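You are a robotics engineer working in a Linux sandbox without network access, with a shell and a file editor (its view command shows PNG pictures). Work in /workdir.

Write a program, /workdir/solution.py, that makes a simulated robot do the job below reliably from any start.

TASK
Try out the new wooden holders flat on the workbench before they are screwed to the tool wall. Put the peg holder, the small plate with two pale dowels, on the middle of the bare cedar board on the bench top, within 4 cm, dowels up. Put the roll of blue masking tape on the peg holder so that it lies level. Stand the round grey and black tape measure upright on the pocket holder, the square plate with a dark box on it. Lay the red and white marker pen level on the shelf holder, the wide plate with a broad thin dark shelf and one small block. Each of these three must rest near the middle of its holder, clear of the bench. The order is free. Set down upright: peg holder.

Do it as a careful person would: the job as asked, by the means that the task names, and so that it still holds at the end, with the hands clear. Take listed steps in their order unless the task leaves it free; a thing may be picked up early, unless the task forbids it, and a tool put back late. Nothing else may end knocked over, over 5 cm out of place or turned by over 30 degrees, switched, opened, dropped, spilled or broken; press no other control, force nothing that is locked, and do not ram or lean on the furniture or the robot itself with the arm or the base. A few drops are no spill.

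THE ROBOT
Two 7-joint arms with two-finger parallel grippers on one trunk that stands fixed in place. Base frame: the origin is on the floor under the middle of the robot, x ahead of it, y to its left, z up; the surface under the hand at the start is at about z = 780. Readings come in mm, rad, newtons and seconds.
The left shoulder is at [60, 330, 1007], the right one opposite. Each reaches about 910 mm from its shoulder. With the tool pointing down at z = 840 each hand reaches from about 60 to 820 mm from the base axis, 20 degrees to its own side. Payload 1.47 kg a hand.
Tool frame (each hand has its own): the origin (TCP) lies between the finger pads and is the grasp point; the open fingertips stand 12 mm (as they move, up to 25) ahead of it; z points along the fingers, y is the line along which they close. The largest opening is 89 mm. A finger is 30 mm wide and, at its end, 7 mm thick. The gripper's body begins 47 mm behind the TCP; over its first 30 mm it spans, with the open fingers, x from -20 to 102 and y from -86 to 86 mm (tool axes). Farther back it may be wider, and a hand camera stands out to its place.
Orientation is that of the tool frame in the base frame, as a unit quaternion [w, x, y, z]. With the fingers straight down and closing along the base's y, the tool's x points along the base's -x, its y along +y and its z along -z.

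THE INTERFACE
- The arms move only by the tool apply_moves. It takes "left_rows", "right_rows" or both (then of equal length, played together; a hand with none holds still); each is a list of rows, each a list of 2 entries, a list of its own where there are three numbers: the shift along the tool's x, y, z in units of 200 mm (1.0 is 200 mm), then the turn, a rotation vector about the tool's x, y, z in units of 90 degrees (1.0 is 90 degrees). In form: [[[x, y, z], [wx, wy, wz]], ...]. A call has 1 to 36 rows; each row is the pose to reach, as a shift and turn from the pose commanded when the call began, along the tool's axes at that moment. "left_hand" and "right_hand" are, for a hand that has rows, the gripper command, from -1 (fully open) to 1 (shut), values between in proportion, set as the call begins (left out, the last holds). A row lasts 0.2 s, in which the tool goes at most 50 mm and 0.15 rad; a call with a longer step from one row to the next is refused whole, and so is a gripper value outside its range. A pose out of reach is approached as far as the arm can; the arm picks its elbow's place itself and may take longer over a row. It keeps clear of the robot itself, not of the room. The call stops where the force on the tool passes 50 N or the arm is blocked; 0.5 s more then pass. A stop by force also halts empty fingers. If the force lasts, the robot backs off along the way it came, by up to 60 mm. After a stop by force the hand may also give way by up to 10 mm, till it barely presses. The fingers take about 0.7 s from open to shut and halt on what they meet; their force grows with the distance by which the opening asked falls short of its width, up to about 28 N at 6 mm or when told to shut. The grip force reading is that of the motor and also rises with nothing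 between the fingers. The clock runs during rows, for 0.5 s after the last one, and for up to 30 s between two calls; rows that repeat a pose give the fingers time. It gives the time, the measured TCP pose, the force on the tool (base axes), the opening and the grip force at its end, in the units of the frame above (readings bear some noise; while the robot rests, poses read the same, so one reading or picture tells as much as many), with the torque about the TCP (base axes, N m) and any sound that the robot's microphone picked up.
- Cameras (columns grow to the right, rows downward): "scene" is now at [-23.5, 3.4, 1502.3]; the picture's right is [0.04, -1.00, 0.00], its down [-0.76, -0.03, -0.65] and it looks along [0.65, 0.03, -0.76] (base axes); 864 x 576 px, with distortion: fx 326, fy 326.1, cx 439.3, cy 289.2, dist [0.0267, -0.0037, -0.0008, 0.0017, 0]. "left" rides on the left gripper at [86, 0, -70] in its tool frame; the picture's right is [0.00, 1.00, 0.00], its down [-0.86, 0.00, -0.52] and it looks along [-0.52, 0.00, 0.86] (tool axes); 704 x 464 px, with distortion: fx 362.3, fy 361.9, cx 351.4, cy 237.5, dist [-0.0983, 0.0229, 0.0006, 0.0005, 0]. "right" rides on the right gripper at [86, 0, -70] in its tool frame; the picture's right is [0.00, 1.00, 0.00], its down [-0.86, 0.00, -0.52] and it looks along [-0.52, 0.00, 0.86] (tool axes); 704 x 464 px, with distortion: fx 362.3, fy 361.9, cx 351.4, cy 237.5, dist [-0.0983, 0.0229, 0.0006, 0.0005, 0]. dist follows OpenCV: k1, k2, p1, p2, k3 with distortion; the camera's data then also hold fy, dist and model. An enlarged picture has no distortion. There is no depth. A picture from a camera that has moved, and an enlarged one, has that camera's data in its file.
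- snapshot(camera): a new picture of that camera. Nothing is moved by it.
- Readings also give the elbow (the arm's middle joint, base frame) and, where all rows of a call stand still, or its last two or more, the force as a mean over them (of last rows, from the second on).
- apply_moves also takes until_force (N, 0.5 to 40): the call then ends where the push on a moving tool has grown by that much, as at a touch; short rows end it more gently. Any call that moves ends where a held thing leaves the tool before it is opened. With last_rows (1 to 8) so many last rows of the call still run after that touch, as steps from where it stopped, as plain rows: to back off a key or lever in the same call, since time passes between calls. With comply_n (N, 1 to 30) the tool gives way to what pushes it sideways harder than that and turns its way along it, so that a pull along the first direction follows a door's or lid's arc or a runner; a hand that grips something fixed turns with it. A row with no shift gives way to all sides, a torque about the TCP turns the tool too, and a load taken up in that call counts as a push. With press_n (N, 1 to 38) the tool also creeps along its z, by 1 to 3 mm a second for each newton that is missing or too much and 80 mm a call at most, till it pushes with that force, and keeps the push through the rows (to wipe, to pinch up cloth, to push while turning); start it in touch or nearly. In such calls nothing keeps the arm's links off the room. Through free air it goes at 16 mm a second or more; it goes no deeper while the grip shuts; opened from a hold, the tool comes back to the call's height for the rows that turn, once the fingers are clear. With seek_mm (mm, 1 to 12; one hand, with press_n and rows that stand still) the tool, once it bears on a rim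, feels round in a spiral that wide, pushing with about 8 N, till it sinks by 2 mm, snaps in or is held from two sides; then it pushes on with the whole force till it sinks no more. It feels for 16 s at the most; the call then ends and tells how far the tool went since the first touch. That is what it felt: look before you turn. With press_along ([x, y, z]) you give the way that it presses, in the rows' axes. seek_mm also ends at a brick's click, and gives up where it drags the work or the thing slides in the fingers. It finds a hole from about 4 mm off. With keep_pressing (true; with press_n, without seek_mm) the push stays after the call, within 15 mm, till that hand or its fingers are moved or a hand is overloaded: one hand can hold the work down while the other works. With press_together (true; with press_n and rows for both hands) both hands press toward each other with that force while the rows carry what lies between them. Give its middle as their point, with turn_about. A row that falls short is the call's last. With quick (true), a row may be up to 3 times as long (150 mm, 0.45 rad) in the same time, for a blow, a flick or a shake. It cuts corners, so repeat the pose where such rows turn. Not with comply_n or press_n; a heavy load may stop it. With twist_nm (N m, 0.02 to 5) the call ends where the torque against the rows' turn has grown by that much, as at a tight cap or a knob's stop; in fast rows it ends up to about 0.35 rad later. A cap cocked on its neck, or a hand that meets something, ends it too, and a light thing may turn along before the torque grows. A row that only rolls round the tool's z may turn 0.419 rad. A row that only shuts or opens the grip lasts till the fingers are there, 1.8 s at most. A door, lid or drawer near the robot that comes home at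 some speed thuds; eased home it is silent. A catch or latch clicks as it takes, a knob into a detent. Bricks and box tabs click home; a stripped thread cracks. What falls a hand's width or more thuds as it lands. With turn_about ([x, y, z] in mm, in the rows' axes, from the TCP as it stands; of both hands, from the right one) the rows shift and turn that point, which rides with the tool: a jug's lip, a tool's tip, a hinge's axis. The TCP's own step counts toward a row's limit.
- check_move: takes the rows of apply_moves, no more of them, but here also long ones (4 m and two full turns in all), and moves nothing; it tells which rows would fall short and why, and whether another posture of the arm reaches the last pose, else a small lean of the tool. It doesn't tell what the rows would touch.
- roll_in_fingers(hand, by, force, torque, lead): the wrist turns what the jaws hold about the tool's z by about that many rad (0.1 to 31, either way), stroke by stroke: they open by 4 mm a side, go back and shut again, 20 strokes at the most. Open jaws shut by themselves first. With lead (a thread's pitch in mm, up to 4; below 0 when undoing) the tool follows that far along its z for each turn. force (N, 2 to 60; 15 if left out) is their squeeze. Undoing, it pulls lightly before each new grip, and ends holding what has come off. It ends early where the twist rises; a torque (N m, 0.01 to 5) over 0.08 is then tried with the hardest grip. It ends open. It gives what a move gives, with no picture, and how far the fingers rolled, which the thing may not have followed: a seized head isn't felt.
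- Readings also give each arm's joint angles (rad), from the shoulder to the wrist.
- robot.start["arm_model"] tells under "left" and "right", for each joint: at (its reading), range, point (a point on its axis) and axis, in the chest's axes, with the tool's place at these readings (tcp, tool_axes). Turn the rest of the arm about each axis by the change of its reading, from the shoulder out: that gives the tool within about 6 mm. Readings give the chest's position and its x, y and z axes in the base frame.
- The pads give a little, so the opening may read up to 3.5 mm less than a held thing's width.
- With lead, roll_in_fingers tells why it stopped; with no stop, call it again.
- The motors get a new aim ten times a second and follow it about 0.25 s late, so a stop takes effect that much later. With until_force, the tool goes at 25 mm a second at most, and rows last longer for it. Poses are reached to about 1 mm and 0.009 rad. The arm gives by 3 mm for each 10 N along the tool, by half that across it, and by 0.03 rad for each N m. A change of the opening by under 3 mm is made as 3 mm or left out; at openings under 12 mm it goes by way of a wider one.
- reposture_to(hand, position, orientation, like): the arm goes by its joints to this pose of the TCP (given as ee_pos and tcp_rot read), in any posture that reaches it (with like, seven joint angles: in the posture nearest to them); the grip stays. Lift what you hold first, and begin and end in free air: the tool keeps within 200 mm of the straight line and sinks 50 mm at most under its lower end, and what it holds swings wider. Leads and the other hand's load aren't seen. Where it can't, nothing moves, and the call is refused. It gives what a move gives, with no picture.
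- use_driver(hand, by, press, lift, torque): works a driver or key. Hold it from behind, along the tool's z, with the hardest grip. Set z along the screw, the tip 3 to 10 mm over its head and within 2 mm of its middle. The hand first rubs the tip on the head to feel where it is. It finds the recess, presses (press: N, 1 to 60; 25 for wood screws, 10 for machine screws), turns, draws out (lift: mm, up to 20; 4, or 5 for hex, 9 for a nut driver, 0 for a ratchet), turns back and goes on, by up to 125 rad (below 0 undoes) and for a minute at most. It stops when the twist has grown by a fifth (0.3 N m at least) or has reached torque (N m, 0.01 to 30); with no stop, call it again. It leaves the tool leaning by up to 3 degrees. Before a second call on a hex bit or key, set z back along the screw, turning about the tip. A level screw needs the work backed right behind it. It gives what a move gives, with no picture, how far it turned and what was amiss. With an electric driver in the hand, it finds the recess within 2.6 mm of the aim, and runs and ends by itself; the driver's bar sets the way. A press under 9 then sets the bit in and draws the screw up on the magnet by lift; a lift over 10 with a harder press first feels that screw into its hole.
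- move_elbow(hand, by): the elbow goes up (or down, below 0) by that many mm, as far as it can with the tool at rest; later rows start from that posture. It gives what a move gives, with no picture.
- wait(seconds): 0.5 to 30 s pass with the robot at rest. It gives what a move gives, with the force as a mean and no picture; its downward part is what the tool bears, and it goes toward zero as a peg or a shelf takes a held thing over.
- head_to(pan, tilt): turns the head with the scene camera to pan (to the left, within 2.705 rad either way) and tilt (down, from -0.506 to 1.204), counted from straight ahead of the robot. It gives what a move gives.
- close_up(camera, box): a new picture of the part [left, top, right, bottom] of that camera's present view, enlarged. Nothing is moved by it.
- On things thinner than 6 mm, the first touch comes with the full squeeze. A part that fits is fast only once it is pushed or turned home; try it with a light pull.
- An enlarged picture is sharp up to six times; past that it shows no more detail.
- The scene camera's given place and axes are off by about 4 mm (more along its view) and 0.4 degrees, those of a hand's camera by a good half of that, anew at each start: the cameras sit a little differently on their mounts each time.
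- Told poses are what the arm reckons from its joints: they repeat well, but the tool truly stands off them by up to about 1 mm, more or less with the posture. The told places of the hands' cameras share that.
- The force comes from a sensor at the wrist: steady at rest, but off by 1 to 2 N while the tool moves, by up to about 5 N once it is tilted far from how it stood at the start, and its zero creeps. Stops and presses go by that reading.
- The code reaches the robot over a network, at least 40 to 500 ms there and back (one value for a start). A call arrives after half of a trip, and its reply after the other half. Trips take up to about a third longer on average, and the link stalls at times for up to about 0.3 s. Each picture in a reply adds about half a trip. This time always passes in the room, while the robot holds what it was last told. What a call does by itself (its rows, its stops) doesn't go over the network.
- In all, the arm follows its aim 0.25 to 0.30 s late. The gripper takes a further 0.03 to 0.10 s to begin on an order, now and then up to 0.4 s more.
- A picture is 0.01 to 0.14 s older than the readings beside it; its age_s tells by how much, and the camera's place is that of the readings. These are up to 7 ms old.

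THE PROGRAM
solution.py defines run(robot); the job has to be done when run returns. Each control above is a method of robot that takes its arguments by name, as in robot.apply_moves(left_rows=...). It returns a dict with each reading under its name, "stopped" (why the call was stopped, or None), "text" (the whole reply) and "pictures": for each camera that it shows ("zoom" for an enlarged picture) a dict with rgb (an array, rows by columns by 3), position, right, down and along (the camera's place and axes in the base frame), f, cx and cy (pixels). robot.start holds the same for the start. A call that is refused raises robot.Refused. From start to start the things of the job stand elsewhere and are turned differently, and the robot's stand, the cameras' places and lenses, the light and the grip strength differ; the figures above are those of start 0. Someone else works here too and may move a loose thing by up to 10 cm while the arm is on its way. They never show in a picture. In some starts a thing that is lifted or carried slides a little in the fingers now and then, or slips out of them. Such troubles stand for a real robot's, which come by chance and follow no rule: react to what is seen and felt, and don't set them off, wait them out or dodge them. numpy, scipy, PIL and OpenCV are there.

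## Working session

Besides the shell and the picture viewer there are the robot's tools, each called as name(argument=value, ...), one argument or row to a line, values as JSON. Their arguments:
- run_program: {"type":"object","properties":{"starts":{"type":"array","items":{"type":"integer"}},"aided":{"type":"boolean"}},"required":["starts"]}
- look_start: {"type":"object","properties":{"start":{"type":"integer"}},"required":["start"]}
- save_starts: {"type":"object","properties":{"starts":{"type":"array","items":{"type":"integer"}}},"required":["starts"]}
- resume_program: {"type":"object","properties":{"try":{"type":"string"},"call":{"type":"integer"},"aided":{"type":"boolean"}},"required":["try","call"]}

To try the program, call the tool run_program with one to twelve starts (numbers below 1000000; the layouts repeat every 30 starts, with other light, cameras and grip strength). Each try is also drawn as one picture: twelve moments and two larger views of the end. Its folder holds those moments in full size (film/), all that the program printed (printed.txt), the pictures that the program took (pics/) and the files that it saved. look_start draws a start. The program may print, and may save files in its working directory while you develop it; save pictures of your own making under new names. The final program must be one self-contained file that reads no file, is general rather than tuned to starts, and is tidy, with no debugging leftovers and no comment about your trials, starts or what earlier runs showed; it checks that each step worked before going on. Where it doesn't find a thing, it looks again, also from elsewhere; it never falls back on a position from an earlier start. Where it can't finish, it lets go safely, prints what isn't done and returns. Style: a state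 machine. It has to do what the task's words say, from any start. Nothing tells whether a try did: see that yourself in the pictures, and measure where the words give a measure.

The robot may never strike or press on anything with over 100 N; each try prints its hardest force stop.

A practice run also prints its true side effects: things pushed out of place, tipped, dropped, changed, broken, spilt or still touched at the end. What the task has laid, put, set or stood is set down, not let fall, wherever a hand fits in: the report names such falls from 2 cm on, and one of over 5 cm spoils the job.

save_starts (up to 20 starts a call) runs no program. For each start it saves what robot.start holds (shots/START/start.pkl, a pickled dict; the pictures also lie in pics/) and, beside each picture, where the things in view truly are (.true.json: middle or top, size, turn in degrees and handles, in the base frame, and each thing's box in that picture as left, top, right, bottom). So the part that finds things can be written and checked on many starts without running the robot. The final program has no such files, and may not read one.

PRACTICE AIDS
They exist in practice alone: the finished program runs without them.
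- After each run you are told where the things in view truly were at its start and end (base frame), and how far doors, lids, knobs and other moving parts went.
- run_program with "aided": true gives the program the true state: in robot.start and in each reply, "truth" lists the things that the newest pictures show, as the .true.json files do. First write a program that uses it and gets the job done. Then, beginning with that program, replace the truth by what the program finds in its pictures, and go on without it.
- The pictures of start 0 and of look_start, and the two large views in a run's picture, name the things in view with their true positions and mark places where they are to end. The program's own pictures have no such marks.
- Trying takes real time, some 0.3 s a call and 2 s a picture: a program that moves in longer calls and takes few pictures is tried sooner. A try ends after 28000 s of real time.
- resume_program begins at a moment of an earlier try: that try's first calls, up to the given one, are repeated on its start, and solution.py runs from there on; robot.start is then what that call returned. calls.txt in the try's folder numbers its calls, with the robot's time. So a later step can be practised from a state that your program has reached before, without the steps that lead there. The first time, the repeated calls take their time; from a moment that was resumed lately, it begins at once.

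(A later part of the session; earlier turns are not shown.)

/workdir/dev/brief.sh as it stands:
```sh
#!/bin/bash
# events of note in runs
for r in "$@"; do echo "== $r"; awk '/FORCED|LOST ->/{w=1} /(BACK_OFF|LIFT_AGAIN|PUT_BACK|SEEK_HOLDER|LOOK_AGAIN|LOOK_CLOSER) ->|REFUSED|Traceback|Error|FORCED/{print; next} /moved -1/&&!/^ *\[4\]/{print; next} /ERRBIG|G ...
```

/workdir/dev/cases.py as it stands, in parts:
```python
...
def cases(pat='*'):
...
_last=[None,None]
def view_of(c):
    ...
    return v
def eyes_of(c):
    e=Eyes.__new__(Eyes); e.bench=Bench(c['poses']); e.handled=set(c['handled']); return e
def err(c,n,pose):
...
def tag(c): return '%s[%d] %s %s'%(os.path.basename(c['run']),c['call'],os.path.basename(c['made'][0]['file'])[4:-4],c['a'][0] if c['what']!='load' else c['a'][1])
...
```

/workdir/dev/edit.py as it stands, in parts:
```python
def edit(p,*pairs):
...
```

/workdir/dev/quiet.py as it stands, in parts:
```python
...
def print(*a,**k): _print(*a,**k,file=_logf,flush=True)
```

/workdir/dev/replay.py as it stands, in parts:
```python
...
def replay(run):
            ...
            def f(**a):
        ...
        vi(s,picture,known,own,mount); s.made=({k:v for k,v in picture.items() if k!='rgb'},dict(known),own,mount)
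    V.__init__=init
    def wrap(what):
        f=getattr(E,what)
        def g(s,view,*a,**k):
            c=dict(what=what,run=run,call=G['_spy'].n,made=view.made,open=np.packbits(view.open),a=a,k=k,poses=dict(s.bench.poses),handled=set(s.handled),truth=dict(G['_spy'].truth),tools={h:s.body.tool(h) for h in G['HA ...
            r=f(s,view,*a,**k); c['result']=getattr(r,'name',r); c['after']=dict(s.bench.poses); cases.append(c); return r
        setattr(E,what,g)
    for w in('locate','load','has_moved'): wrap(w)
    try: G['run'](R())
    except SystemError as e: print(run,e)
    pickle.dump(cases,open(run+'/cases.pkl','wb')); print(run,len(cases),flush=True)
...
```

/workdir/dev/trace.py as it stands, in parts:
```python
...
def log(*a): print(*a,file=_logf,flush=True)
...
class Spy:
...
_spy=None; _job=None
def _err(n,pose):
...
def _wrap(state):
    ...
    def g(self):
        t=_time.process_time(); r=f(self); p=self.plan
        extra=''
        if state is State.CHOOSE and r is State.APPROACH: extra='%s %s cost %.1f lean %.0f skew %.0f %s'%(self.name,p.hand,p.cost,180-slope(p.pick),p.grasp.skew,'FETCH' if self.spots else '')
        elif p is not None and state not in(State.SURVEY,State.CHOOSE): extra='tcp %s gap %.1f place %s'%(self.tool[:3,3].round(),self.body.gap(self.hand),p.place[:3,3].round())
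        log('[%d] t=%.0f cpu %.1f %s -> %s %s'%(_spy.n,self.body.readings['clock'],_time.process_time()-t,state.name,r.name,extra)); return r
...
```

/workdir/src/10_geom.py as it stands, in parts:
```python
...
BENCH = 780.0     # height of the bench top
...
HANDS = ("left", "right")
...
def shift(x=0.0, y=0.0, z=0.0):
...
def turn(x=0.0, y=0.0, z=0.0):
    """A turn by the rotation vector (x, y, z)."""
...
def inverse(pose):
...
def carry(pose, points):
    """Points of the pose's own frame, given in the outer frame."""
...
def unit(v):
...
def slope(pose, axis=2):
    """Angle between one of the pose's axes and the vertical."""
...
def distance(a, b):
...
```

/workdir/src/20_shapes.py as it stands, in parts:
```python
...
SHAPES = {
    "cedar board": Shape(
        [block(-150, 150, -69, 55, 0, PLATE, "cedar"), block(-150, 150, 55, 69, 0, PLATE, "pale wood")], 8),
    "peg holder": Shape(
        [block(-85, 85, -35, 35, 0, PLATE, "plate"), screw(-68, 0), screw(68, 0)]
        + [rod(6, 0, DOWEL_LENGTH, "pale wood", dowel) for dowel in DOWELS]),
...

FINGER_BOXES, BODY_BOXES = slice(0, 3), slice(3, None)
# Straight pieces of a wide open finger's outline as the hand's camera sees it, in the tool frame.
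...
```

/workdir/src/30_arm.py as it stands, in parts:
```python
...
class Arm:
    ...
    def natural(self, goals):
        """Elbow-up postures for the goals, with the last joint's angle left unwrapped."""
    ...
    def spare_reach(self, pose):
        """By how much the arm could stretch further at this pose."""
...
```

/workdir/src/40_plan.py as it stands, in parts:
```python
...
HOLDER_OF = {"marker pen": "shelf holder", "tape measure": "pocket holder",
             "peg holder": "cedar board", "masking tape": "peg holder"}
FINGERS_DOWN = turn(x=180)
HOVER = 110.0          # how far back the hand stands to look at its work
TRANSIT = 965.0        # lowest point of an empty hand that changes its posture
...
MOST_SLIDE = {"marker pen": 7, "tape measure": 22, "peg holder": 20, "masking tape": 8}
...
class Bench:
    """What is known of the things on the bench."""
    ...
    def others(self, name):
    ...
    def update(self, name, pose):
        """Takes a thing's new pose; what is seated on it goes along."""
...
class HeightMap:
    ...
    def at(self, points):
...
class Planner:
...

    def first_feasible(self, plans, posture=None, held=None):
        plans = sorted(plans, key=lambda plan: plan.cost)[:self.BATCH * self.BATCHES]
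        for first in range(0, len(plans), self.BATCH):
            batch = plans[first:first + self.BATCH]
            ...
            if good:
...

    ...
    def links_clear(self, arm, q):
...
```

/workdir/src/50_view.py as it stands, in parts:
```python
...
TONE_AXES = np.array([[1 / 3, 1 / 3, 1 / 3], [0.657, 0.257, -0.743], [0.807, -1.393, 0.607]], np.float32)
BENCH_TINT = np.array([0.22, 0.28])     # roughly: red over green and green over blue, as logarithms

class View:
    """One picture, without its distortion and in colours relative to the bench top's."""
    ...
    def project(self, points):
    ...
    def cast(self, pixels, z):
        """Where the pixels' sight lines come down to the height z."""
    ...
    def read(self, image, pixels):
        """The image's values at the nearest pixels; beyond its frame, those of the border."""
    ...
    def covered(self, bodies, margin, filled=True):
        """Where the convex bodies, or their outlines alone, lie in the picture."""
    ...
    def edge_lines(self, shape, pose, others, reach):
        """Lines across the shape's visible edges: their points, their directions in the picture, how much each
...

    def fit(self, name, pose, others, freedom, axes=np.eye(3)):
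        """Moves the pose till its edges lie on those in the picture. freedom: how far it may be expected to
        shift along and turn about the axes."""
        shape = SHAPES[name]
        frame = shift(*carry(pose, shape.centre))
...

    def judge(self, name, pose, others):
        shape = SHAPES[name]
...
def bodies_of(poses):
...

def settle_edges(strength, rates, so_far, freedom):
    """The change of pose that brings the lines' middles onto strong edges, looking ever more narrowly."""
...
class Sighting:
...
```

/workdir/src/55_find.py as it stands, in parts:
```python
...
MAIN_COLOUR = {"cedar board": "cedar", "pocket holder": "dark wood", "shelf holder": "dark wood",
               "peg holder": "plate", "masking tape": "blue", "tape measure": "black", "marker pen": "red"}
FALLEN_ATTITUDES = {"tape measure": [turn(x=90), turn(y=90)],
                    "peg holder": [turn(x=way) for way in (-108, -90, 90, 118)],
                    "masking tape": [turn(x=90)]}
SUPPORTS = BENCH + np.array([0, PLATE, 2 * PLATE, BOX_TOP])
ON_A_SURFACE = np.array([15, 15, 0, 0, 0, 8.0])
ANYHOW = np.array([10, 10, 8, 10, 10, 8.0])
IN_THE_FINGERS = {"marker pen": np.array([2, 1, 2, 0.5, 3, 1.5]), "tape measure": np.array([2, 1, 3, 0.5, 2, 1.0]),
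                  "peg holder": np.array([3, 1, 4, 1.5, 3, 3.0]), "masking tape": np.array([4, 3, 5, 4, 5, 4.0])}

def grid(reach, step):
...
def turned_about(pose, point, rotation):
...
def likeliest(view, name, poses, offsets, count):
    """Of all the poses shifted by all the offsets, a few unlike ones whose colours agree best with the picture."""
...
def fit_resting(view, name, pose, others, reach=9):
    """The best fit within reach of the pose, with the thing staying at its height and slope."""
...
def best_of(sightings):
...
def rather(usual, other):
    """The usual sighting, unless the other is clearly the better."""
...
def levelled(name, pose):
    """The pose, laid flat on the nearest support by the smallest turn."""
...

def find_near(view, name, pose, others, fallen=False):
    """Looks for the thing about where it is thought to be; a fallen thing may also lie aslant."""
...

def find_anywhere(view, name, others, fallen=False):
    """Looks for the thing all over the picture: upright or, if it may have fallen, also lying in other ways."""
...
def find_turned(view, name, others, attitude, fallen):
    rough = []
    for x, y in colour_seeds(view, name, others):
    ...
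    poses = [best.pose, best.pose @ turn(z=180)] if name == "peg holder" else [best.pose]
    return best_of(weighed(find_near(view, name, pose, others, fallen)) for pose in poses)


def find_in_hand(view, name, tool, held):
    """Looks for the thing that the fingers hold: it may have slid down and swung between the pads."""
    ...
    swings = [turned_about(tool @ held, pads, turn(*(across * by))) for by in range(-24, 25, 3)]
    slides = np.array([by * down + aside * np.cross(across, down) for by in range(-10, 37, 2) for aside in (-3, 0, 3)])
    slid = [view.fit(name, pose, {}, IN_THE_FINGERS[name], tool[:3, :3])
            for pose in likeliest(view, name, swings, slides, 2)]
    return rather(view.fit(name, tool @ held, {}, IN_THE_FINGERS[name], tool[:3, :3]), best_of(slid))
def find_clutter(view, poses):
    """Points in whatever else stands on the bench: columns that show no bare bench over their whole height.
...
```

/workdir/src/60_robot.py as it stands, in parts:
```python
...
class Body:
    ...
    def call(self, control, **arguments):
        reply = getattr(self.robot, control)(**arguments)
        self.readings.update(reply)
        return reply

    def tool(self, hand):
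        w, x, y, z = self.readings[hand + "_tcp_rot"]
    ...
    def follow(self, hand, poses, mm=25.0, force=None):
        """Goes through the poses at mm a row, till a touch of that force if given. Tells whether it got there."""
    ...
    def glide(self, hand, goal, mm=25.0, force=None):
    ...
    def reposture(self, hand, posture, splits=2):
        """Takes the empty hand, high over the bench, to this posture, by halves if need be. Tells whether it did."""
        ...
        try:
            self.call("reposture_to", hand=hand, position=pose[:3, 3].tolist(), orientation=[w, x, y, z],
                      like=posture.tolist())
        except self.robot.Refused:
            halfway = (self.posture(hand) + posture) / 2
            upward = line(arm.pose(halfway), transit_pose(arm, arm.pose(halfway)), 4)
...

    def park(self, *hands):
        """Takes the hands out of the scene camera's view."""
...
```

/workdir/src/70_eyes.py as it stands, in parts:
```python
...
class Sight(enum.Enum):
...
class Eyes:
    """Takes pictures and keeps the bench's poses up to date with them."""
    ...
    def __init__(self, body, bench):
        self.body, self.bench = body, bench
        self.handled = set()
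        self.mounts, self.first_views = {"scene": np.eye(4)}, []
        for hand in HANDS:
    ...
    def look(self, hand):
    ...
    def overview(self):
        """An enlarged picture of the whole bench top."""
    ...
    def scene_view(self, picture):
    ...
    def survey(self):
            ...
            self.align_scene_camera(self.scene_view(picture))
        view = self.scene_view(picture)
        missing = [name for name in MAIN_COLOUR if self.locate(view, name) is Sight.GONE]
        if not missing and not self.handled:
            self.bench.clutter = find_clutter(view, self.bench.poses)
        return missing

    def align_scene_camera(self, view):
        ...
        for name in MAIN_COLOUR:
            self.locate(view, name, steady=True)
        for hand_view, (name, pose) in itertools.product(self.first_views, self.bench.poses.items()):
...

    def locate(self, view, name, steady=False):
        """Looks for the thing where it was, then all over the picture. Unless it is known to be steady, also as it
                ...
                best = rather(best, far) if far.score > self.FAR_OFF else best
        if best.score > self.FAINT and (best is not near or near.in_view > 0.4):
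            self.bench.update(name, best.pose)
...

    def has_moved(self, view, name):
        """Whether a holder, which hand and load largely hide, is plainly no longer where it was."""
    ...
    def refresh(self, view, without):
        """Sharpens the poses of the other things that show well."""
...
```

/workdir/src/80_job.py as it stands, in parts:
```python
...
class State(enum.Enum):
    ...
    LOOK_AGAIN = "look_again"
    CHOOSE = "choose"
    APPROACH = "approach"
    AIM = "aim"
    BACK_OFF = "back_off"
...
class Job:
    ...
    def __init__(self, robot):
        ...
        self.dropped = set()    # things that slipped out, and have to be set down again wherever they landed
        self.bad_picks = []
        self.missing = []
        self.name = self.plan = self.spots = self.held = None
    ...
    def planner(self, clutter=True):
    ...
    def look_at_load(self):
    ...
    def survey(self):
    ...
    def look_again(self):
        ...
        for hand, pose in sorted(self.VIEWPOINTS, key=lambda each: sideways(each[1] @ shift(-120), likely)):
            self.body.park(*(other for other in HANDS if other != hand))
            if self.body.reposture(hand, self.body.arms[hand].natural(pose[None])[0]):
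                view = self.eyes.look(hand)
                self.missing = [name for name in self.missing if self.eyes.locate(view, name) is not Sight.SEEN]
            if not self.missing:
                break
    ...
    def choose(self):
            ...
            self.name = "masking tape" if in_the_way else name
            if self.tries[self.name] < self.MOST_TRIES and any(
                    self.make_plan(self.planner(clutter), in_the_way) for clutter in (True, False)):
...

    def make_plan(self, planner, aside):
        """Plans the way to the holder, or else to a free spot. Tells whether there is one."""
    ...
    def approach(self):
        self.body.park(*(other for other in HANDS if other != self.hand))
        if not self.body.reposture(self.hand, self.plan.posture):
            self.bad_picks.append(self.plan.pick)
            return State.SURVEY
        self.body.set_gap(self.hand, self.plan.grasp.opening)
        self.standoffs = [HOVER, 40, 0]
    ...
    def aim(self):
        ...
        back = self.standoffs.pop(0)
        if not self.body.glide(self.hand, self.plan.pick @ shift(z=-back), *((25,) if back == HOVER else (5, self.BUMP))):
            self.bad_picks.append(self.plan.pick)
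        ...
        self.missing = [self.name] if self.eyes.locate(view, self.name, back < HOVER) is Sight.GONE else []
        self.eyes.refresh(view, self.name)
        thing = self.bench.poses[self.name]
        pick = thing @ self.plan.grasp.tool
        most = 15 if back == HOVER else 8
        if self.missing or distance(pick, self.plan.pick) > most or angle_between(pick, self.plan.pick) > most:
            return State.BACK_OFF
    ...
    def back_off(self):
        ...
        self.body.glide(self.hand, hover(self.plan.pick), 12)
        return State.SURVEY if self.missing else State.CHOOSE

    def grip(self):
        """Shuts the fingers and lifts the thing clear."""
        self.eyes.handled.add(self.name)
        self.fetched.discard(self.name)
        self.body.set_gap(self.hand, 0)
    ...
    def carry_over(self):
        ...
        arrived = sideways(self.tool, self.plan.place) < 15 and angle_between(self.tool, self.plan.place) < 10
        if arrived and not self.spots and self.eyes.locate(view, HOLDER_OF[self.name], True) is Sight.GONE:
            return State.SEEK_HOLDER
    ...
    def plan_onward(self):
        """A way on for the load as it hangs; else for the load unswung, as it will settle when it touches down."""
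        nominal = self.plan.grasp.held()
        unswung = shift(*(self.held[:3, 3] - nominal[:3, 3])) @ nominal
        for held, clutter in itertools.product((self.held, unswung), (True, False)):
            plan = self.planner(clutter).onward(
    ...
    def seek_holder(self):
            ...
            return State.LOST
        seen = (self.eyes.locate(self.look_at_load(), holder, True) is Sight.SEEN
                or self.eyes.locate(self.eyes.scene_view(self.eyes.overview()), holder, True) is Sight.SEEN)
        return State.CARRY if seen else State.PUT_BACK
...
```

```bash
cd /workdir && cat > /tmp/t.py <<'EOF'
exec(open('/workdir/dev/cases.py').read())
def make(variant):
    def bench_tone(self, logs, known):
        pixels = np.mgrid[3:self.size[0]:6, 3:self.size[1]:6].reshape(2, -1).T
        x, y, _ = self.cast(pixels, BENCH).T
        things = self.covered(bodies_of(known), 4)
        logs = self.read(logs, pixels)
        bare = self.read(self.open & ~things, pixels) & (x > 240) & (x < 980) & (np.abs(y) < 700)
        woody = (np.abs(np.diff(logs) + BENCH_TINT) < 0.2).all(1) & (logs.mean(1) > 3.8)
        clip=logs[:,0]>np.log(258)
        if variant==1: woody|=clip
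        if variant==2:
            woody=np.where(clip,logs[:,2]<np.log(258),woody)
            logs[clip]=np.maximum(logs[clip],logs[clip,2:]+[.5,.28,0])
        if variant==3:
            woody=np.where(clip,logs[:,2]<np.log(258),woody)
            logs[clip]=np.maximum(logs[clip],logs[clip,2:]+[.35,.2,0])
        if variant==4:
            woody=np.where(clip,logs[:,2]<np.log(258),woody)
        for chosen in (bare & woody, woody, bare | True):
            if chosen.sum() > 100:
                return np.median(logs[chosen] @ TONE_AXES.T, 0)
    return bench_tone
for c in cases('010_start16'):
    if c['aligning'] or 'right' not in c['made'][0]['file']: continue
    out=[]
    for var in range(5):
        View.bench_tone=make(var); _last[0]=None; v=view_of(c)
        if c['what']=='load': n=c['a'][1]; g=find_in_hand(v,n,c['tools']['right'],c['a'][2])
        else: n=c['a'][0]; g=v.fit(n,c['poses'][n],Bench(c['poses']).others(n),ON_A_SURFACE)
        out.append('%.2f e%2.0f'%(g.score,err(c,n,g.pose)))
    print('%-45s %-9s'%(tag(c),c['what']),' | '.join(out))
EOF
OMP_NUM_THREADS=1 python3 /tmp/t.py
```

```text
010_start16[62] right tape measure            locate    0.61 e 4 | 0.55 e 4 | 0.66 e 4 | 0.64 e 4 | 0.56 e 4
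010_start16[64] right tape measure            locate    0.52 e 4 | 0.32 e 4 | 0.59 e 4 | 0.55 e 4 | 0.32 e 4
010_start16[66] right tape measure            locate    0.48 e 4 | 0.32 e 4 | 0.48 e 4 | 0.49 e 4 | 0.32 e 4
010_start16[69] right tape measure            load      0.26 e 4 | 0.06 e 4 | 0.66 e 4 | 0.47 e 4 | 0.07 e 4
010_start16[80] right tape measure            locate    0.44 e 1 | 0.09 e 1 | 0.62 e 1 | 0.59 e 1 | 0.07 e 1
010_start16[82] right tape measure            locate    0.41 e 2 | 0.15 e 2 | 0.54 e 1 | 0.51 e 1 | 0.16 e 2
010_start16[84] right tape measure            locate    0.04 e 2 | 0.05 e 2 | 0.47 e 2 | 0.47 e 2 | 0.12 e 2
010_start16[92] right tape measure            locate    0.32 e 3 | 0.07 e 3 | 0.63 e 3 | 0.59 e 3 | 0.05 e 3
010_start16[94] right tape measure            locate    0.53 e 3 | 0.23 e 3 | 0.61 e 3 | 0.60 e 3 | 0.24 e 3
010_start16[96] right tape measure            locate    0.46 e 2 | 0.29 e 2 | 0.51 e 2 | 0.50 e 2 | 0.27 e 2
010_start16[99] right tape measure            load      0.02 e 2 | 0.09 e 2 | 0.67 e 4 | 0.64 e 4 | 0.09 e 3
010_start16[101] right tape measure           load      0.45 e 2 | 0.09 e 3 | 0.53 e 2 | 0.59 e 2 | 0.04 e 3
010_start16[101] right pocket holder          locate    0.22 e 3 | 0.10 e 3 | 0.24 e 3 | 0.32 e 3 | 0.10 e 3
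010_start16[103] right tape measure           load      0.36 e 6 | 0.12 e 2 | 0.58 e 3 | 0.66 e 3 | 0.06 e 2
010_start16[103] right pocket holder          locate    0.31 e 4 | 0.07 e 4 | 0.45 e 4 | 0.61 e 4 | 0.06 e 4
010_start16[105] right tape measure           load      0.28 e 7 | 0.13 e 7 | 0.42 e 6 | 0.44 e 6 | 0.12 e 7
010_start16[105] right pocket holder          locate    0.05 e 4 | 0.02 e 4 | 0.31 e 4 | 0.33 e 4 | 0.03 e 4
010_start16[109] right tape measure           load      0.27 e 5 | 0.09 e10 | 0.36 e 5 | 0.39 e 5 | 0.02 e 6
010_start16[109] right pocket holder          has_moved 0.35 e 3 | 0.16 e 3 | 0.22 e 3 | 0.47 e 3 | 0.09 e 2
010_start16[111] right tape measure           load      0.34 e 5 | 0.11 e 6 | 0.37 e 5 | 0.41 e 5 | 0.03 e 6
010_start16[115] right tape measure           locate    0.31 e 3 | 0.08 e 3 | 0.60 e 3 | 0.60 e 3 | 0.03 e 3
```

```bash
cd /workdir && cp -r src /tmp/src_before_two && cat > /tmp/e.py <<'EOF'
import sys; sys.path.insert(0,'/workdir/dev')
from edit import edit
edit('src/50_view.py',
("""        woody = (np.abs(np.diff(logs) + BENCH_TINT) < 0.2).all(1) & (logs.mean(1) > 3.8)
""","""        clipped = logs > np.log(258)
        logs = np.where(clipped[:, :1], np.maximum(logs, logs[:, 2:] + 0.7 * BENCH_TINT), logs)
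        woody = (np.abs(np.diff(logs - BENCH_TINT)) < 0.2).all(1) & (logs.mean(1) > 3.8) & ~clipped[:, 2]
"""),
("BENCH_TINT = np.array([0.22, 0.28])     # roughly: red over green and green over blue, as logarithms","BENCH_TINT = np.array([0.5, 0.28, 0.0])     # roughly: red, green and blue over blue, as logarithms"),
("""    def bench_tone(self, logs, known):
""",'''    def bench_tone(self, logs, known):
        """The tone of the bare bench top; where it is overexposed, its blue tells the most."""
'''),
(("    def fit(self","    def judge("),'''    def fit(self, name, pose, others, freedom, axes=np.eye(3)):
        return self.judge(name, aligned([self], name, pose, others, freedom, axes), others)

'''),
("def settle_edges(",'''def aligned(views, name, pose, others, freedom, axes=np.eye(3)):
    """The pose, moved till its edges lie on those in the pictures. freedom: how far it may be expected to shift
    along and turn about the axes."""
    shape = SHAPES[name]
    frame = shift(*carry(pose, shape.centre))
    frame[:3, :3] = axes
    own = inverse(frame) @ pose
    scale = np.mean([view.focal[0] / distance(frame, view.camera) for view in views])
    change = np.zeros(6)

    def moved(by):
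        return frame @ shift(*by[:3]) @ turn(*by[3:]) @ own

    for reach in (round(4 + 7 * scale), round(3 + 3 * scale), 4):
        pose = moved(change)
        nudges = [moved(change + nudge) @ inverse(pose) for nudge in 0.2 * np.eye(6)]
        strengths, rates = [], []
        for view in views:
            points, across, strength, _ = view.edge_lines(shape, pose, others, reach)
            steps = view.project(np.array([carry(nudge, points) for nudge in nudges])) - view.project(points)
            strengths.append(strength)
            rates.append((steps * across).sum(2).T / 0.2)
        if sum(map(len, strengths)) < 12:
            break
        change += settle_edges(np.vstack(strengths), np.vstack(rates), change, np.maximum(freedom, 1e-3))
    return moved(change)


def settle_edges('''))
edit('src/55_find.py',
(('FALLEN_ATTITUDES =','SUPPORTS ='),'''FALLEN_ATTITUDES = {"tape measure": [turn(x=90), turn(y=90)],
                    "peg holder": [turn(x=way) for way in (-108, -90, 90, 118)],
                    "masking tape": [turn(x=way) for way in (30, 60, 90)],
                    "marker pen": [turn(y=way) for way in (-28, 28)]}
'''),
("ANYHOW = np.array([10, 10, 8, 10, 10, 8.0])\n","ANYHOW = np.array([10, 10, 8, 10, 10, 8.0])\nCAMERA_ERROR = np.array([1.5, 1.5, 1.5, 0.3, 0.3, 0.3])\n"),
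(('def find_near(','    rough = []'),'''def unrolled(pose):
    """The pose, rolled about its x axis till its y axis is level."""
    return pose @ turn(x=np.degrees(np.arctan2(-pose[2, 1], pose[2, 2])))


def fit_jointly(views, name, pose, others, freedom):
    pose = aligned(views, name, pose, others, freedom)
    each = [view.fit(name, pose, others, CAMERA_ERROR) for view in views]
    shares = np.array([sighting.in_view for sighting in each]) + 1e-6
    colour, edges = np.average([(sighting.colour, sighting.edges) for sighting in each], 0, shares)
    return Sighting(unrolled(pose) if name == "marker pen" else pose, colour, edges, shares.mean())


def find_near(view, name, pose, others):
    """Looks for the thing about where it is thought to be, at the same height and slope."""
    return rather(view.fit(name, pose, others, ON_A_SURFACE), fit_resting(view, name, pose, others, 21))


def find_aslant(views, name, pose, others):
    """Looks for the thing at about this pose: level on a support, unless it clearly lies aslant or higher up."""
    middle = carry(pose, SHAPES[name].centre)
    tilts = [turned_about(pose, middle, turn(*by)) for by in grid(14, 14)]
    aslant = best_of(fit_jointly(views, name, tilted, others, ANYHOW) for tilted in tilts)
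    level = [fit_jointly(views, name, levelled(name, each), others, ON_A_SURFACE) for each in (pose, aslant.pose)]
    return rather(rather(*level), aslant)


def find_anywhere(view, name, others, attitude=np.eye(4)):
    """Looks all over the picture for the thing, turned to this attitude and then any way about the vertical."""
'''),
("find_near(view, name, pose, others, fallen)) for pose in poses)\n",'''find_near(view, name, pose, others)) for pose in poses)


def find_fallen(view, name, others):
    """Looks all over the picture for the thing, in whatever way it may lie."""
    rough = best_of(find_anywhere(view, name, others, each) for each in [np.eye(4), *FALLEN_ATTITUDES[name]])
    return replace(find_aslant([view], name, rough.pose, others), trust=rough.trust) if rough.score else rough


def find_in_two(views, name, others):
    """Looks for the thing, in whatever way and however high it may lie, in two pictures from different sides."""
    found = []
    for attitude in [np.eye(4), *FALLEN_ATTITUDES[name]]:
        fits = []
        for view, other in (views, views[::-1]):
            pose = find_anywhere(view, name, others, attitude).pose
            ray = carry(pose, SHAPES[name].centre) - view.eye
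            rises = BENCH + np.arange(-6, 100, 2) - carry(pose, SHAPES[name].points)[:, 2].min()
            pose, = likeliest(other, name, [pose], np.outer(rises, ray / min(ray[2], -1)), 1)
            fits.append(fit_jointly(views, name, pose, others, ANYHOW))
        found.append(find_aslant(views, name, best_of(fits).pose, others))
    return rather(found[0], best_of(found[1:]))
'''),
("""    slides = np.array([by * down + aside * np.cross(across, down) for by in range(-10, 37, 2) for aside in (-3, 0, 3)])
""","""    slides = np.array([by * down + aside * np.cross(across, down)
                       for by in range(-8, 2 * MOST_SLIDE[name], 2) for aside in (-3, 0, 3)])
"""))
edit('src/60_robot.py',
("""        reply = getattr(self.robot, control)(**arguments)
""","""        try:
            reply = getattr(self.robot, control)(**arguments)
        except self.robot.Refused:
            return {"stopped": "refused"}
"""),
(("        try:\n            self.call(\"reposture_to\"","            halfway = (self"),'''        reply = self.call("reposture_to", hand=hand, position=pose[:3, 3].tolist(), orientation=[w, x, y, z],
                          like=posture.tolist())
        if reply["stopped"] == "refused":
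'''))
edit('src/70_eyes.py',
("        self.handled = set()\n","        self.scene = None       # the view of the last survey\n"),
(("        view = self.scene_view(picture)\n        missing","        return missing"),'''        self.scene = self.scene_view(picture)
        missing = [name for name in MAIN_COLOUR if self.locate(self.scene, name, name in HOLDER_OF) is Sight.GONE]
        if not missing and not len(self.bench.clutter):
            self.bench.clutter = find_clutter(self.scene, self.bench.poses)
'''),
("self.locate(view, name, steady=True)","self.locate(view, name)"),
(("    def locate(","        if best.score > self.FAINT and"),'''    def locate(self, view, name, fallen=False):
        """Looks for the thing where it was, then all over the picture, then also as it may lie if it has fallen."""
        others, was = self.bench.others(name), self.bench.poses.get(name)
        best = near = Sighting(np.eye(4)) if was is None else find_near(view, name, was, others)
        searches = [(find_anywhere, self.SURE), (find_fallen, self.SURE if was is None else self.DOUBTFUL)]
        for search, enough in searches[:1 + fallen]:
            if best.score < enough:
                far = search(view, name, others)
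                best = rather(best, far) if far.score > self.FAR_OFF else best
'''),
("    def has_moved(",'''    def check_seat(self, view, name):
        """Looks whether a thing that has been set down lies as it was meant to."""
        sighting = find_aslant([view], name, self.bench.poses[name], self.bench.others(name))
        if sighting.score > self.FAINT:
            self.bench.update(name, sighting.pose)

    def examine(self, view, name):
        """Finds out just how the thing lies, from a hand's picture together with that of the last survey."""
        views, others = [view, self.scene], self.bench.others(name)
        best = best_of([find_aslant(views, name, self.bench.poses[name], others), find_in_two(views, name, others)])
        if best.score > self.FAINT:
            self.bench.poses[name] = best.pose

    def has_moved('''))
edit('src/40_plan.py',
("    def first_feasible(",'''    def viewpoints(self, scene_eye):
        """Hands and postures for a close look at the thing: at its broad side, and across the scene camera's view."""
        pose = self.bench.poses[self.name]
        middle, broad_side = carry(pose, SHAPES[self.name].centre), pose[:3, int(self.name != "tape measure")]
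        choices = []
        for hand, way, back in itertools.product(HANDS, range(0, 360, 30), (50, 130, 210)):
            tool = shift(*middle[:2], max(TRANSIT + 20, middle[2] + 150)) @ turn(z=way) @ shift(back) @ FINGERS_DOWN
            sight_line = np.linspace(middle, carry(tool, HAND_CAMERA), 20)[3:]
            sight = unit(middle - sight_line[-1])
            cost = 8 * max(0, sight @ unit(middle - scene_eye) - 0.75) - abs(sight @ broad_side) + abs(back - 130) / 200
            cost += (self.heights.at(sight_line) > sight_line[:, 2]).mean() * 5
            if 40 < self.arms[hand].spare_reach(tool) < 400 and tool[0, 3] > 280:
                choices.append((cost, hand, tool))
        for _, hand, tool in sorted(choices, key=lambda choice: choice[0]):
            arm = self.arms[hand]
            postures, good = arm.follow(arm.natural(tool[None]), tool[None, None])
            if good[0] and self.links_clear(arm, postures[0, 0]):
                yield hand, postures[0, 0]

    def first_feasible('''))
edit('src/20_shapes.py',
("FINGER_BOXES, BODY_BOXES =","HAND_CAMERA = (86, 0, -70)      # in the tool frame\nFINGER_BOXES, BODY_BOXES ="))
edit('src/80_job.py',
('    CHOOSE = "choose"\n','    CHOOSE = "choose"\n    LOOK_CLOSER = "look_closer"\n'),
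("        self.bad_picks = []\n","        self.examined = set()   # things that have had a close look since the hand last went for them\n        self.bad_picks = []\n"),
("""            self.body.park(*(other for other in HANDS if other != hand))
            if self.body.reposture(hand, self.body.arms[hand].natural(pose[None])[0]):
                view = self.eyes.look(hand)
                self.missing = [name for name in self.missing if self.eyes.locate(view, name) is not Sight.SEEN]
""","""            if self.body.bring(hand, self.body.arms[hand].natural(pose[None])[0]):
                view = self.eyes.look(hand)
                self.missing = [name for name in self.missing
                                if self.eyes.locate(view, name, name in HOLDER_OF) is not Sight.SEEN]
"""),
(("            if self.tries[self.name] < self.MOST_TRIES and any(","    def make_plan"),'''            if self.tries[self.name] == self.MOST_TRIES:
                continue
            well_known = self.name in self.examined or not self.tries[self.name]
            if well_known and any(self.make_plan(self.planner(clutter), in_the_way) for clutter in (True, False)):
                self.tries[self.name] += 1
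                self.examined.discard(self.name)
                return State.APPROACH
            if self.name not in self.examined:
                return State.LOOK_CLOSER
        return State.FINISH

    def look_closer(self):
        """Finds out just how a thing lies that has been handled, or for which there seems to be no way."""
        self.examined.add(self.name)
        for hand, posture in itertools.islice(self.planner().viewpoints(self.eyes.scene.eye), 4):
            if self.body.bring(hand, posture):
                self.eyes.examine(self.eyes.look(hand), self.name)
                break
        return State.CHOOSE

'''),
("""        self.body.park(*(other for other in HANDS if other != self.hand))
        if not self.body.reposture(self.hand, self.plan.posture):""","""        if not self.body.bring(self.hand, self.plan.posture):"""),
(("        if not self.body.glide(self.hand, self.plan.pick @ shift(z=-back)","        self.eyes.refresh(view, self.name)\n        thing"),'''        stage = self.plan.pick @ shift(z=-back)
        self.body.glide(self.hand, stage, *((25,) if back == HOVER else (5, self.BUMP)))
        if distance(self.tool, stage) > 4:
            self.bad_picks.append(self.plan.pick)
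            return State.BACK_OFF
        view = self.eyes.look(self.hand)
        gone = self.eyes.locate(view, self.name) is Sight.GONE
'''),
("if self.missing or distance(pick","if gone or distance(pick"),
("        return State.SURVEY if self.missing else State.CHOOSE\n","        return State.SURVEY\n"),
("        self.eyes.handled.add(self.name)\n",""),
("            self.bad_picks.append(self.plan.pick)\n            self.missing = [self.name]\n","            self.bad_picks.append(self.plan.pick)\n"),
("self.eyes.locate(view, HOLDER_OF[self.name], True) is Sight.GONE","self.eyes.locate(view, HOLDER_OF[self.name]) is Sight.GONE"),
("self.look_at_load(), holder, True)","self.look_at_load(), holder)"),
("self.eyes.overview()), holder, True)","self.eyes.overview()), holder)"),
('''"""A way on for the load as it hangs; else for the load unswung, as it will settle when it touches down."""''','''"""A way on for the load as it hangs; else unswung, as it will settle on touching down; else as it was taken."""'''),
("itertools.product((self.held, unswung), (True","itertools.product((self.held, unswung, nominal), (True"),
("        self.eyes.refresh(view, self.name)\n        self.eyes.locate(view, self.name)\n","        self.eyes.refresh(view, self.name)\n        self.eyes.check_seat(view, self.name)\n"))
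edit('src/60_robot.py',
("    def park(",'''    def bring(self, hand, posture):
        """Takes one hand to this posture, with the other one out of its way. Tells whether it got there."""
        self.park(*(other for other in HANDS if other != hand))
        return self.reposture(hand, posture)

    def park('''))
edit('dev/trace.py',
(("def find_anywhere(","def find_in_hand"),'''def find_anywhere(*a):
    _depth[0]+=1; g=_any(*a); _depth[0]-=1
    if not _depth[0]: _notes.append('far %.2f'%g.score)
    return g
_fallen=find_fallen; _asl=find_aslant; _exam=Eyes.examine; _seat=Eyes.check_seat
def find_fallen(*a):
    _depth[0]+=1; g=_fallen(*a); _depth[0]-=1; _notes.append('fallen %.2f'%g.score); return g
def find_aslant(*a):
    g=_asl(*a)
    if _depth[0]==100: _notes.append('%.2f/%.0f'%(g.score,slope(g.pose)))
    return g
def _mk(f,word):
    def g(self,view,name):
        del _notes[:]; _depth[0]=100; was=self.bench.poses[name]; f(self,view,name); _depth[0]=0; now=self.bench.poses[name]
        log('     [%d] %s %s %s moved %.0f'%(_spy.n,name,word,' '.join(_notes),distance(was,now)),now[:3,3].round(),_err(name,now))
    return g
Eyes.examine=_mk(_exam,'EXAMINED'); Eyes.check_seat=_mk(_seat,'SEAT')
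'''),
("elif p is not None and state not in(State.SURVEY,State.CHOOSE)","elif p is not None and state not in(State.SURVEY,State.CHOOSE,State.LOOK_CLOSER)"))
edit('dev/replay.py',("for w in('locate','load','has_moved'): wrap(w)","for w in('locate','load','has_moved','examine','check_seat'):\n        if hasattr(E,w): wrap(w)"),
("handled=set(s.handled),","scene=getattr(getattr(s,'scene',None),'made',None),"))
edit('dev/cases.py',("; e.handled=set(c['handled'])",""),("def eyes_of(c):","""def scene_of(c):
    p,known,own,mount=c['scene']; return View(dict(p,rgb=cv2.imread(p['file'])[...,::-1].copy()),known,own,mount)
def eyes_of(c):"""))
EOF
python3 /tmp/e.py && sed -i 's/\/moved -1\/&&/\/EXAMINED\/{print; next} \/moved -1\/\&\&/; s/|LOOK_CLOSER) ->/) ->/' dev/brief.sh && ./build.sh trace drops && cat > /tmp/t.py <<'EOF'
exec(open('/workdir/dev/cases.py').read())
# two-view test on old data: hover view + preceding scene view of lost things
for run in sorted(glob.glob('runs/010_*')):
    C=cases(os.path.basename(run)); pend={}
    for c in C:
        if c['what']!='locate' or c['aligning']: continue
        n=c['a'][0]
        if 'zoom' in c['made'][0]['file']:
            if c['poses'].get(n) is None: pend[n]=c
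        elif n in pend:
            s=pend.pop(n); sv=view_of(s); _last[0]=None; hv=view_of(c); _last[0]=None; o=Bench(c['poses']).others(n)
            t=time.time(); f=find_fallen(sv,n,o); t1=time.time(); g=find_in_two([hv,sv],n,o); tr=c['truth'][n]
            print('%-42s fallen %.2f e%3.0f s%3.0f %2.0fs | two %.2f e%3.0f s%3.0f p%3.0f %2.0fs | true tilt %d'%(tag(c),f.score,err(c,n,f.pose),slope(f.pose),t1-t,g.score,err(c,n,g.pose),slope(g.pose),slope(g.pose,0)-90,time.time()-t1,tr['tilt']),tr['foot_top_z'],flush=True)
EOF
OMP_NUM_THREADS=1 timeout 570 python3 /tmp/t.py
```

```text
1887 solution.py
010_start14[26] left marker pen            fallen 0.67 e  2 s  0  1s | two 0.63 e  2 s  0 p  0  2s | true tilt 54 [774.0, 802.0]
010_start14[69] right tape measure         fallen 0.65 e  1 s  0  7s | two 0.64 e  2 s  0 p -0  9s | true tilt 1 [780.0, 847.0]
010_start14[111] left peg holder           fallen 0.68 e 20 s  0 23s | two 0.63 e  2 s  0 p  0 39s | true tilt 0 [796.0, 888.0]
010_start14[159] left masking tape         fallen 0.85 e  0 s  0  3s | two 0.89 e  2 s  0 p -0  8s | true tilt 0 [780.0, 805.0]
010_start15[26] left marker pen            fallen 0.74 e  4 s  0  1s | two 0.77 e  2 s  0 p  0  3s | true tilt 145 [774.0, 802.0]
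010_start15[93] right peg holder           fallen 0.69 e  2 s  0 21s | two 0.66 e  3 s  0 p  0 36s | true tilt 0 [780.0, 872.0]
010_start15[135] right masking tape        fallen 0.88 e  4 s  0  3s | two 0.91 e  3 s  0 p -0  7s | true tilt 180 [780.0, 805.0]
010_start16[26] left marker pen            fallen 0.71 e  3 s  0  2s | two 0.68 e  2 s  0 p -0  3s | true tilt 54 [776.0, 804.0]
010_start16[80] right tape measure         fallen 0.67 e  1 s  0  7s | two 0.64 e  1 s  0 p  0 10s | true tilt 1 [780.0, 847.0]
010_start16[139] left peg holder           fallen 0.67 e  5 s  0 21s | two 0.70 e  2 s 10 p -0 38s | true tilt 9 [796.0, 898.0]
010_start16[181] left masking tape         fallen 0.82 e  9 s 11  3s | two 0.74 e  1 s 10 p -9  9s | true tilt 10 [776.0, 828.0]
010_start17[26] left marker pen            fallen 0.76 e  3 s  0  1s | two 0.71 e  3 s  0 p  0  3s | true tilt 0 [780.0, 798.0]
010_start17[93] right tape measure         fallen 0.65 e  1 s  0  9s | two 0.65 e  1 s  0 p -0 13s | true tilt 1 [780.0, 847.0]
010_start17[135] left peg holder           fallen 0.69 e 20 s  0 23s | two 0.69 e  3 s  0 p  0 33s | true tilt 0 [796.0, 888.0]
010_start18[21] left marker pen            fallen 0.79 e  2 s  0  1s | two 0.76 e  4 s  0 p  0  3s | true tilt 0 [780.0, 798.0]
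010_start18[49] left marker pen            fallen 0.67 e 80 s  0  1s | two 0.71 e  3 s  0 p -0  3s | true tilt 90 [865.0, 887.0]
010_start18[115] right tape measure        fallen 0.63 e  1 s  0  9s | two 0.67 e  4 s  0 p  0 13s | true tilt 1 [780.0, 847.0]
010_start18[151] right tape measure        fallen 0.63 e  3 s 90  9s | two 0.51 e  4 s 90 p  0 11s | true tilt 90 [780.0, 812.0]
010_start18[193] left peg holder           fallen 0.65 e  1 s  0 21s | two 0.66 e  1 s  0 p  0 37s | true tilt 0 [796.0, 888.0]
010_start18[235] left masking tape         fallen 0.88 e 49 s  0  4s | two 0.91 e 48 s  0 p  0  8s | true tilt 140 [774.0, 877.0]
010_start18[248] right masking tape        fallen 0.88 e  1 s  0  3s | two 0.80 e  2 s  0 p -0  7s | true tilt 180 [780.0, 805.0]
010_start19[75] left peg holder            fallen 0.49 e 52 s118 19s | two 0.55 e  4 s 11 p -8 34s | true tilt 10 [780.0, 900.0]
010_start30[26] left marker pen            fallen 0.79 e 14 s  0  2s | two 0.75 e  2 s  8 p  8  3s | true tilt 40 [774.0, 820.0]
010_start30[97] left tape measure          fallen 0.56 e  2 s  0  8s | two 0.64 e  2 s  0 p -0 12s | true tilt 1 [856.0, 923.0]
010_start30[163] left masking tape         fallen 0.85 e  1 s  0  3s | two 0.89 e  1 s  0 p -0  7s | true tilt 0 [780.0, 805.0]
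```

```bash
cd /workdir && ls && wc -l src/*.py && cat build.sh && ls runs
```

```text
build.sh
dev
lay.py
pics
runs
shots
solution.py
src
start0
v
    6 src/00_doc.py
   99 src/10_geom.py
  264 src/20_shapes.py
   88 src/30_arm.py
  362 src/40_plan.py
  235 src/50_view.py
  209 src/55_find.py
   90 src/60_robot.py
  122 src/70_eyes.py
  305 src/80_job.py
 1780 total
#!/bin/bash
# build.sh [dev files...]
cd /workdir; cat src/*.py > solution.py; for f in "$@"; do cat dev/$f.py >> solution.py; done; python3 -m pyflakes solution.py 2>/dev/null; python3 -c "import ast;ast.parse(open('/workdir/solution.py').read())"; wc -l solution.py
002_start1
003_start1
004_start0
005_start0
006_start1
006_start2
006_start3
006_start4
006_start5
006_start6
007_start10
007_start11
007_start12
007_start13
007_start14
007_start15
007_start16
007_start17
007_start4
007_start7
007_start8
007_start9
008_start1
008_start13
009_start0
009_start10
009_start11
009_start12
009_start2
009_start3
009_start4
009_start5
009_start6
009_start7
009_start8
009_start9
010_start14
010_start15
010_start16
010_start17
010_start18
010_start19
010_start30
010_start32
```

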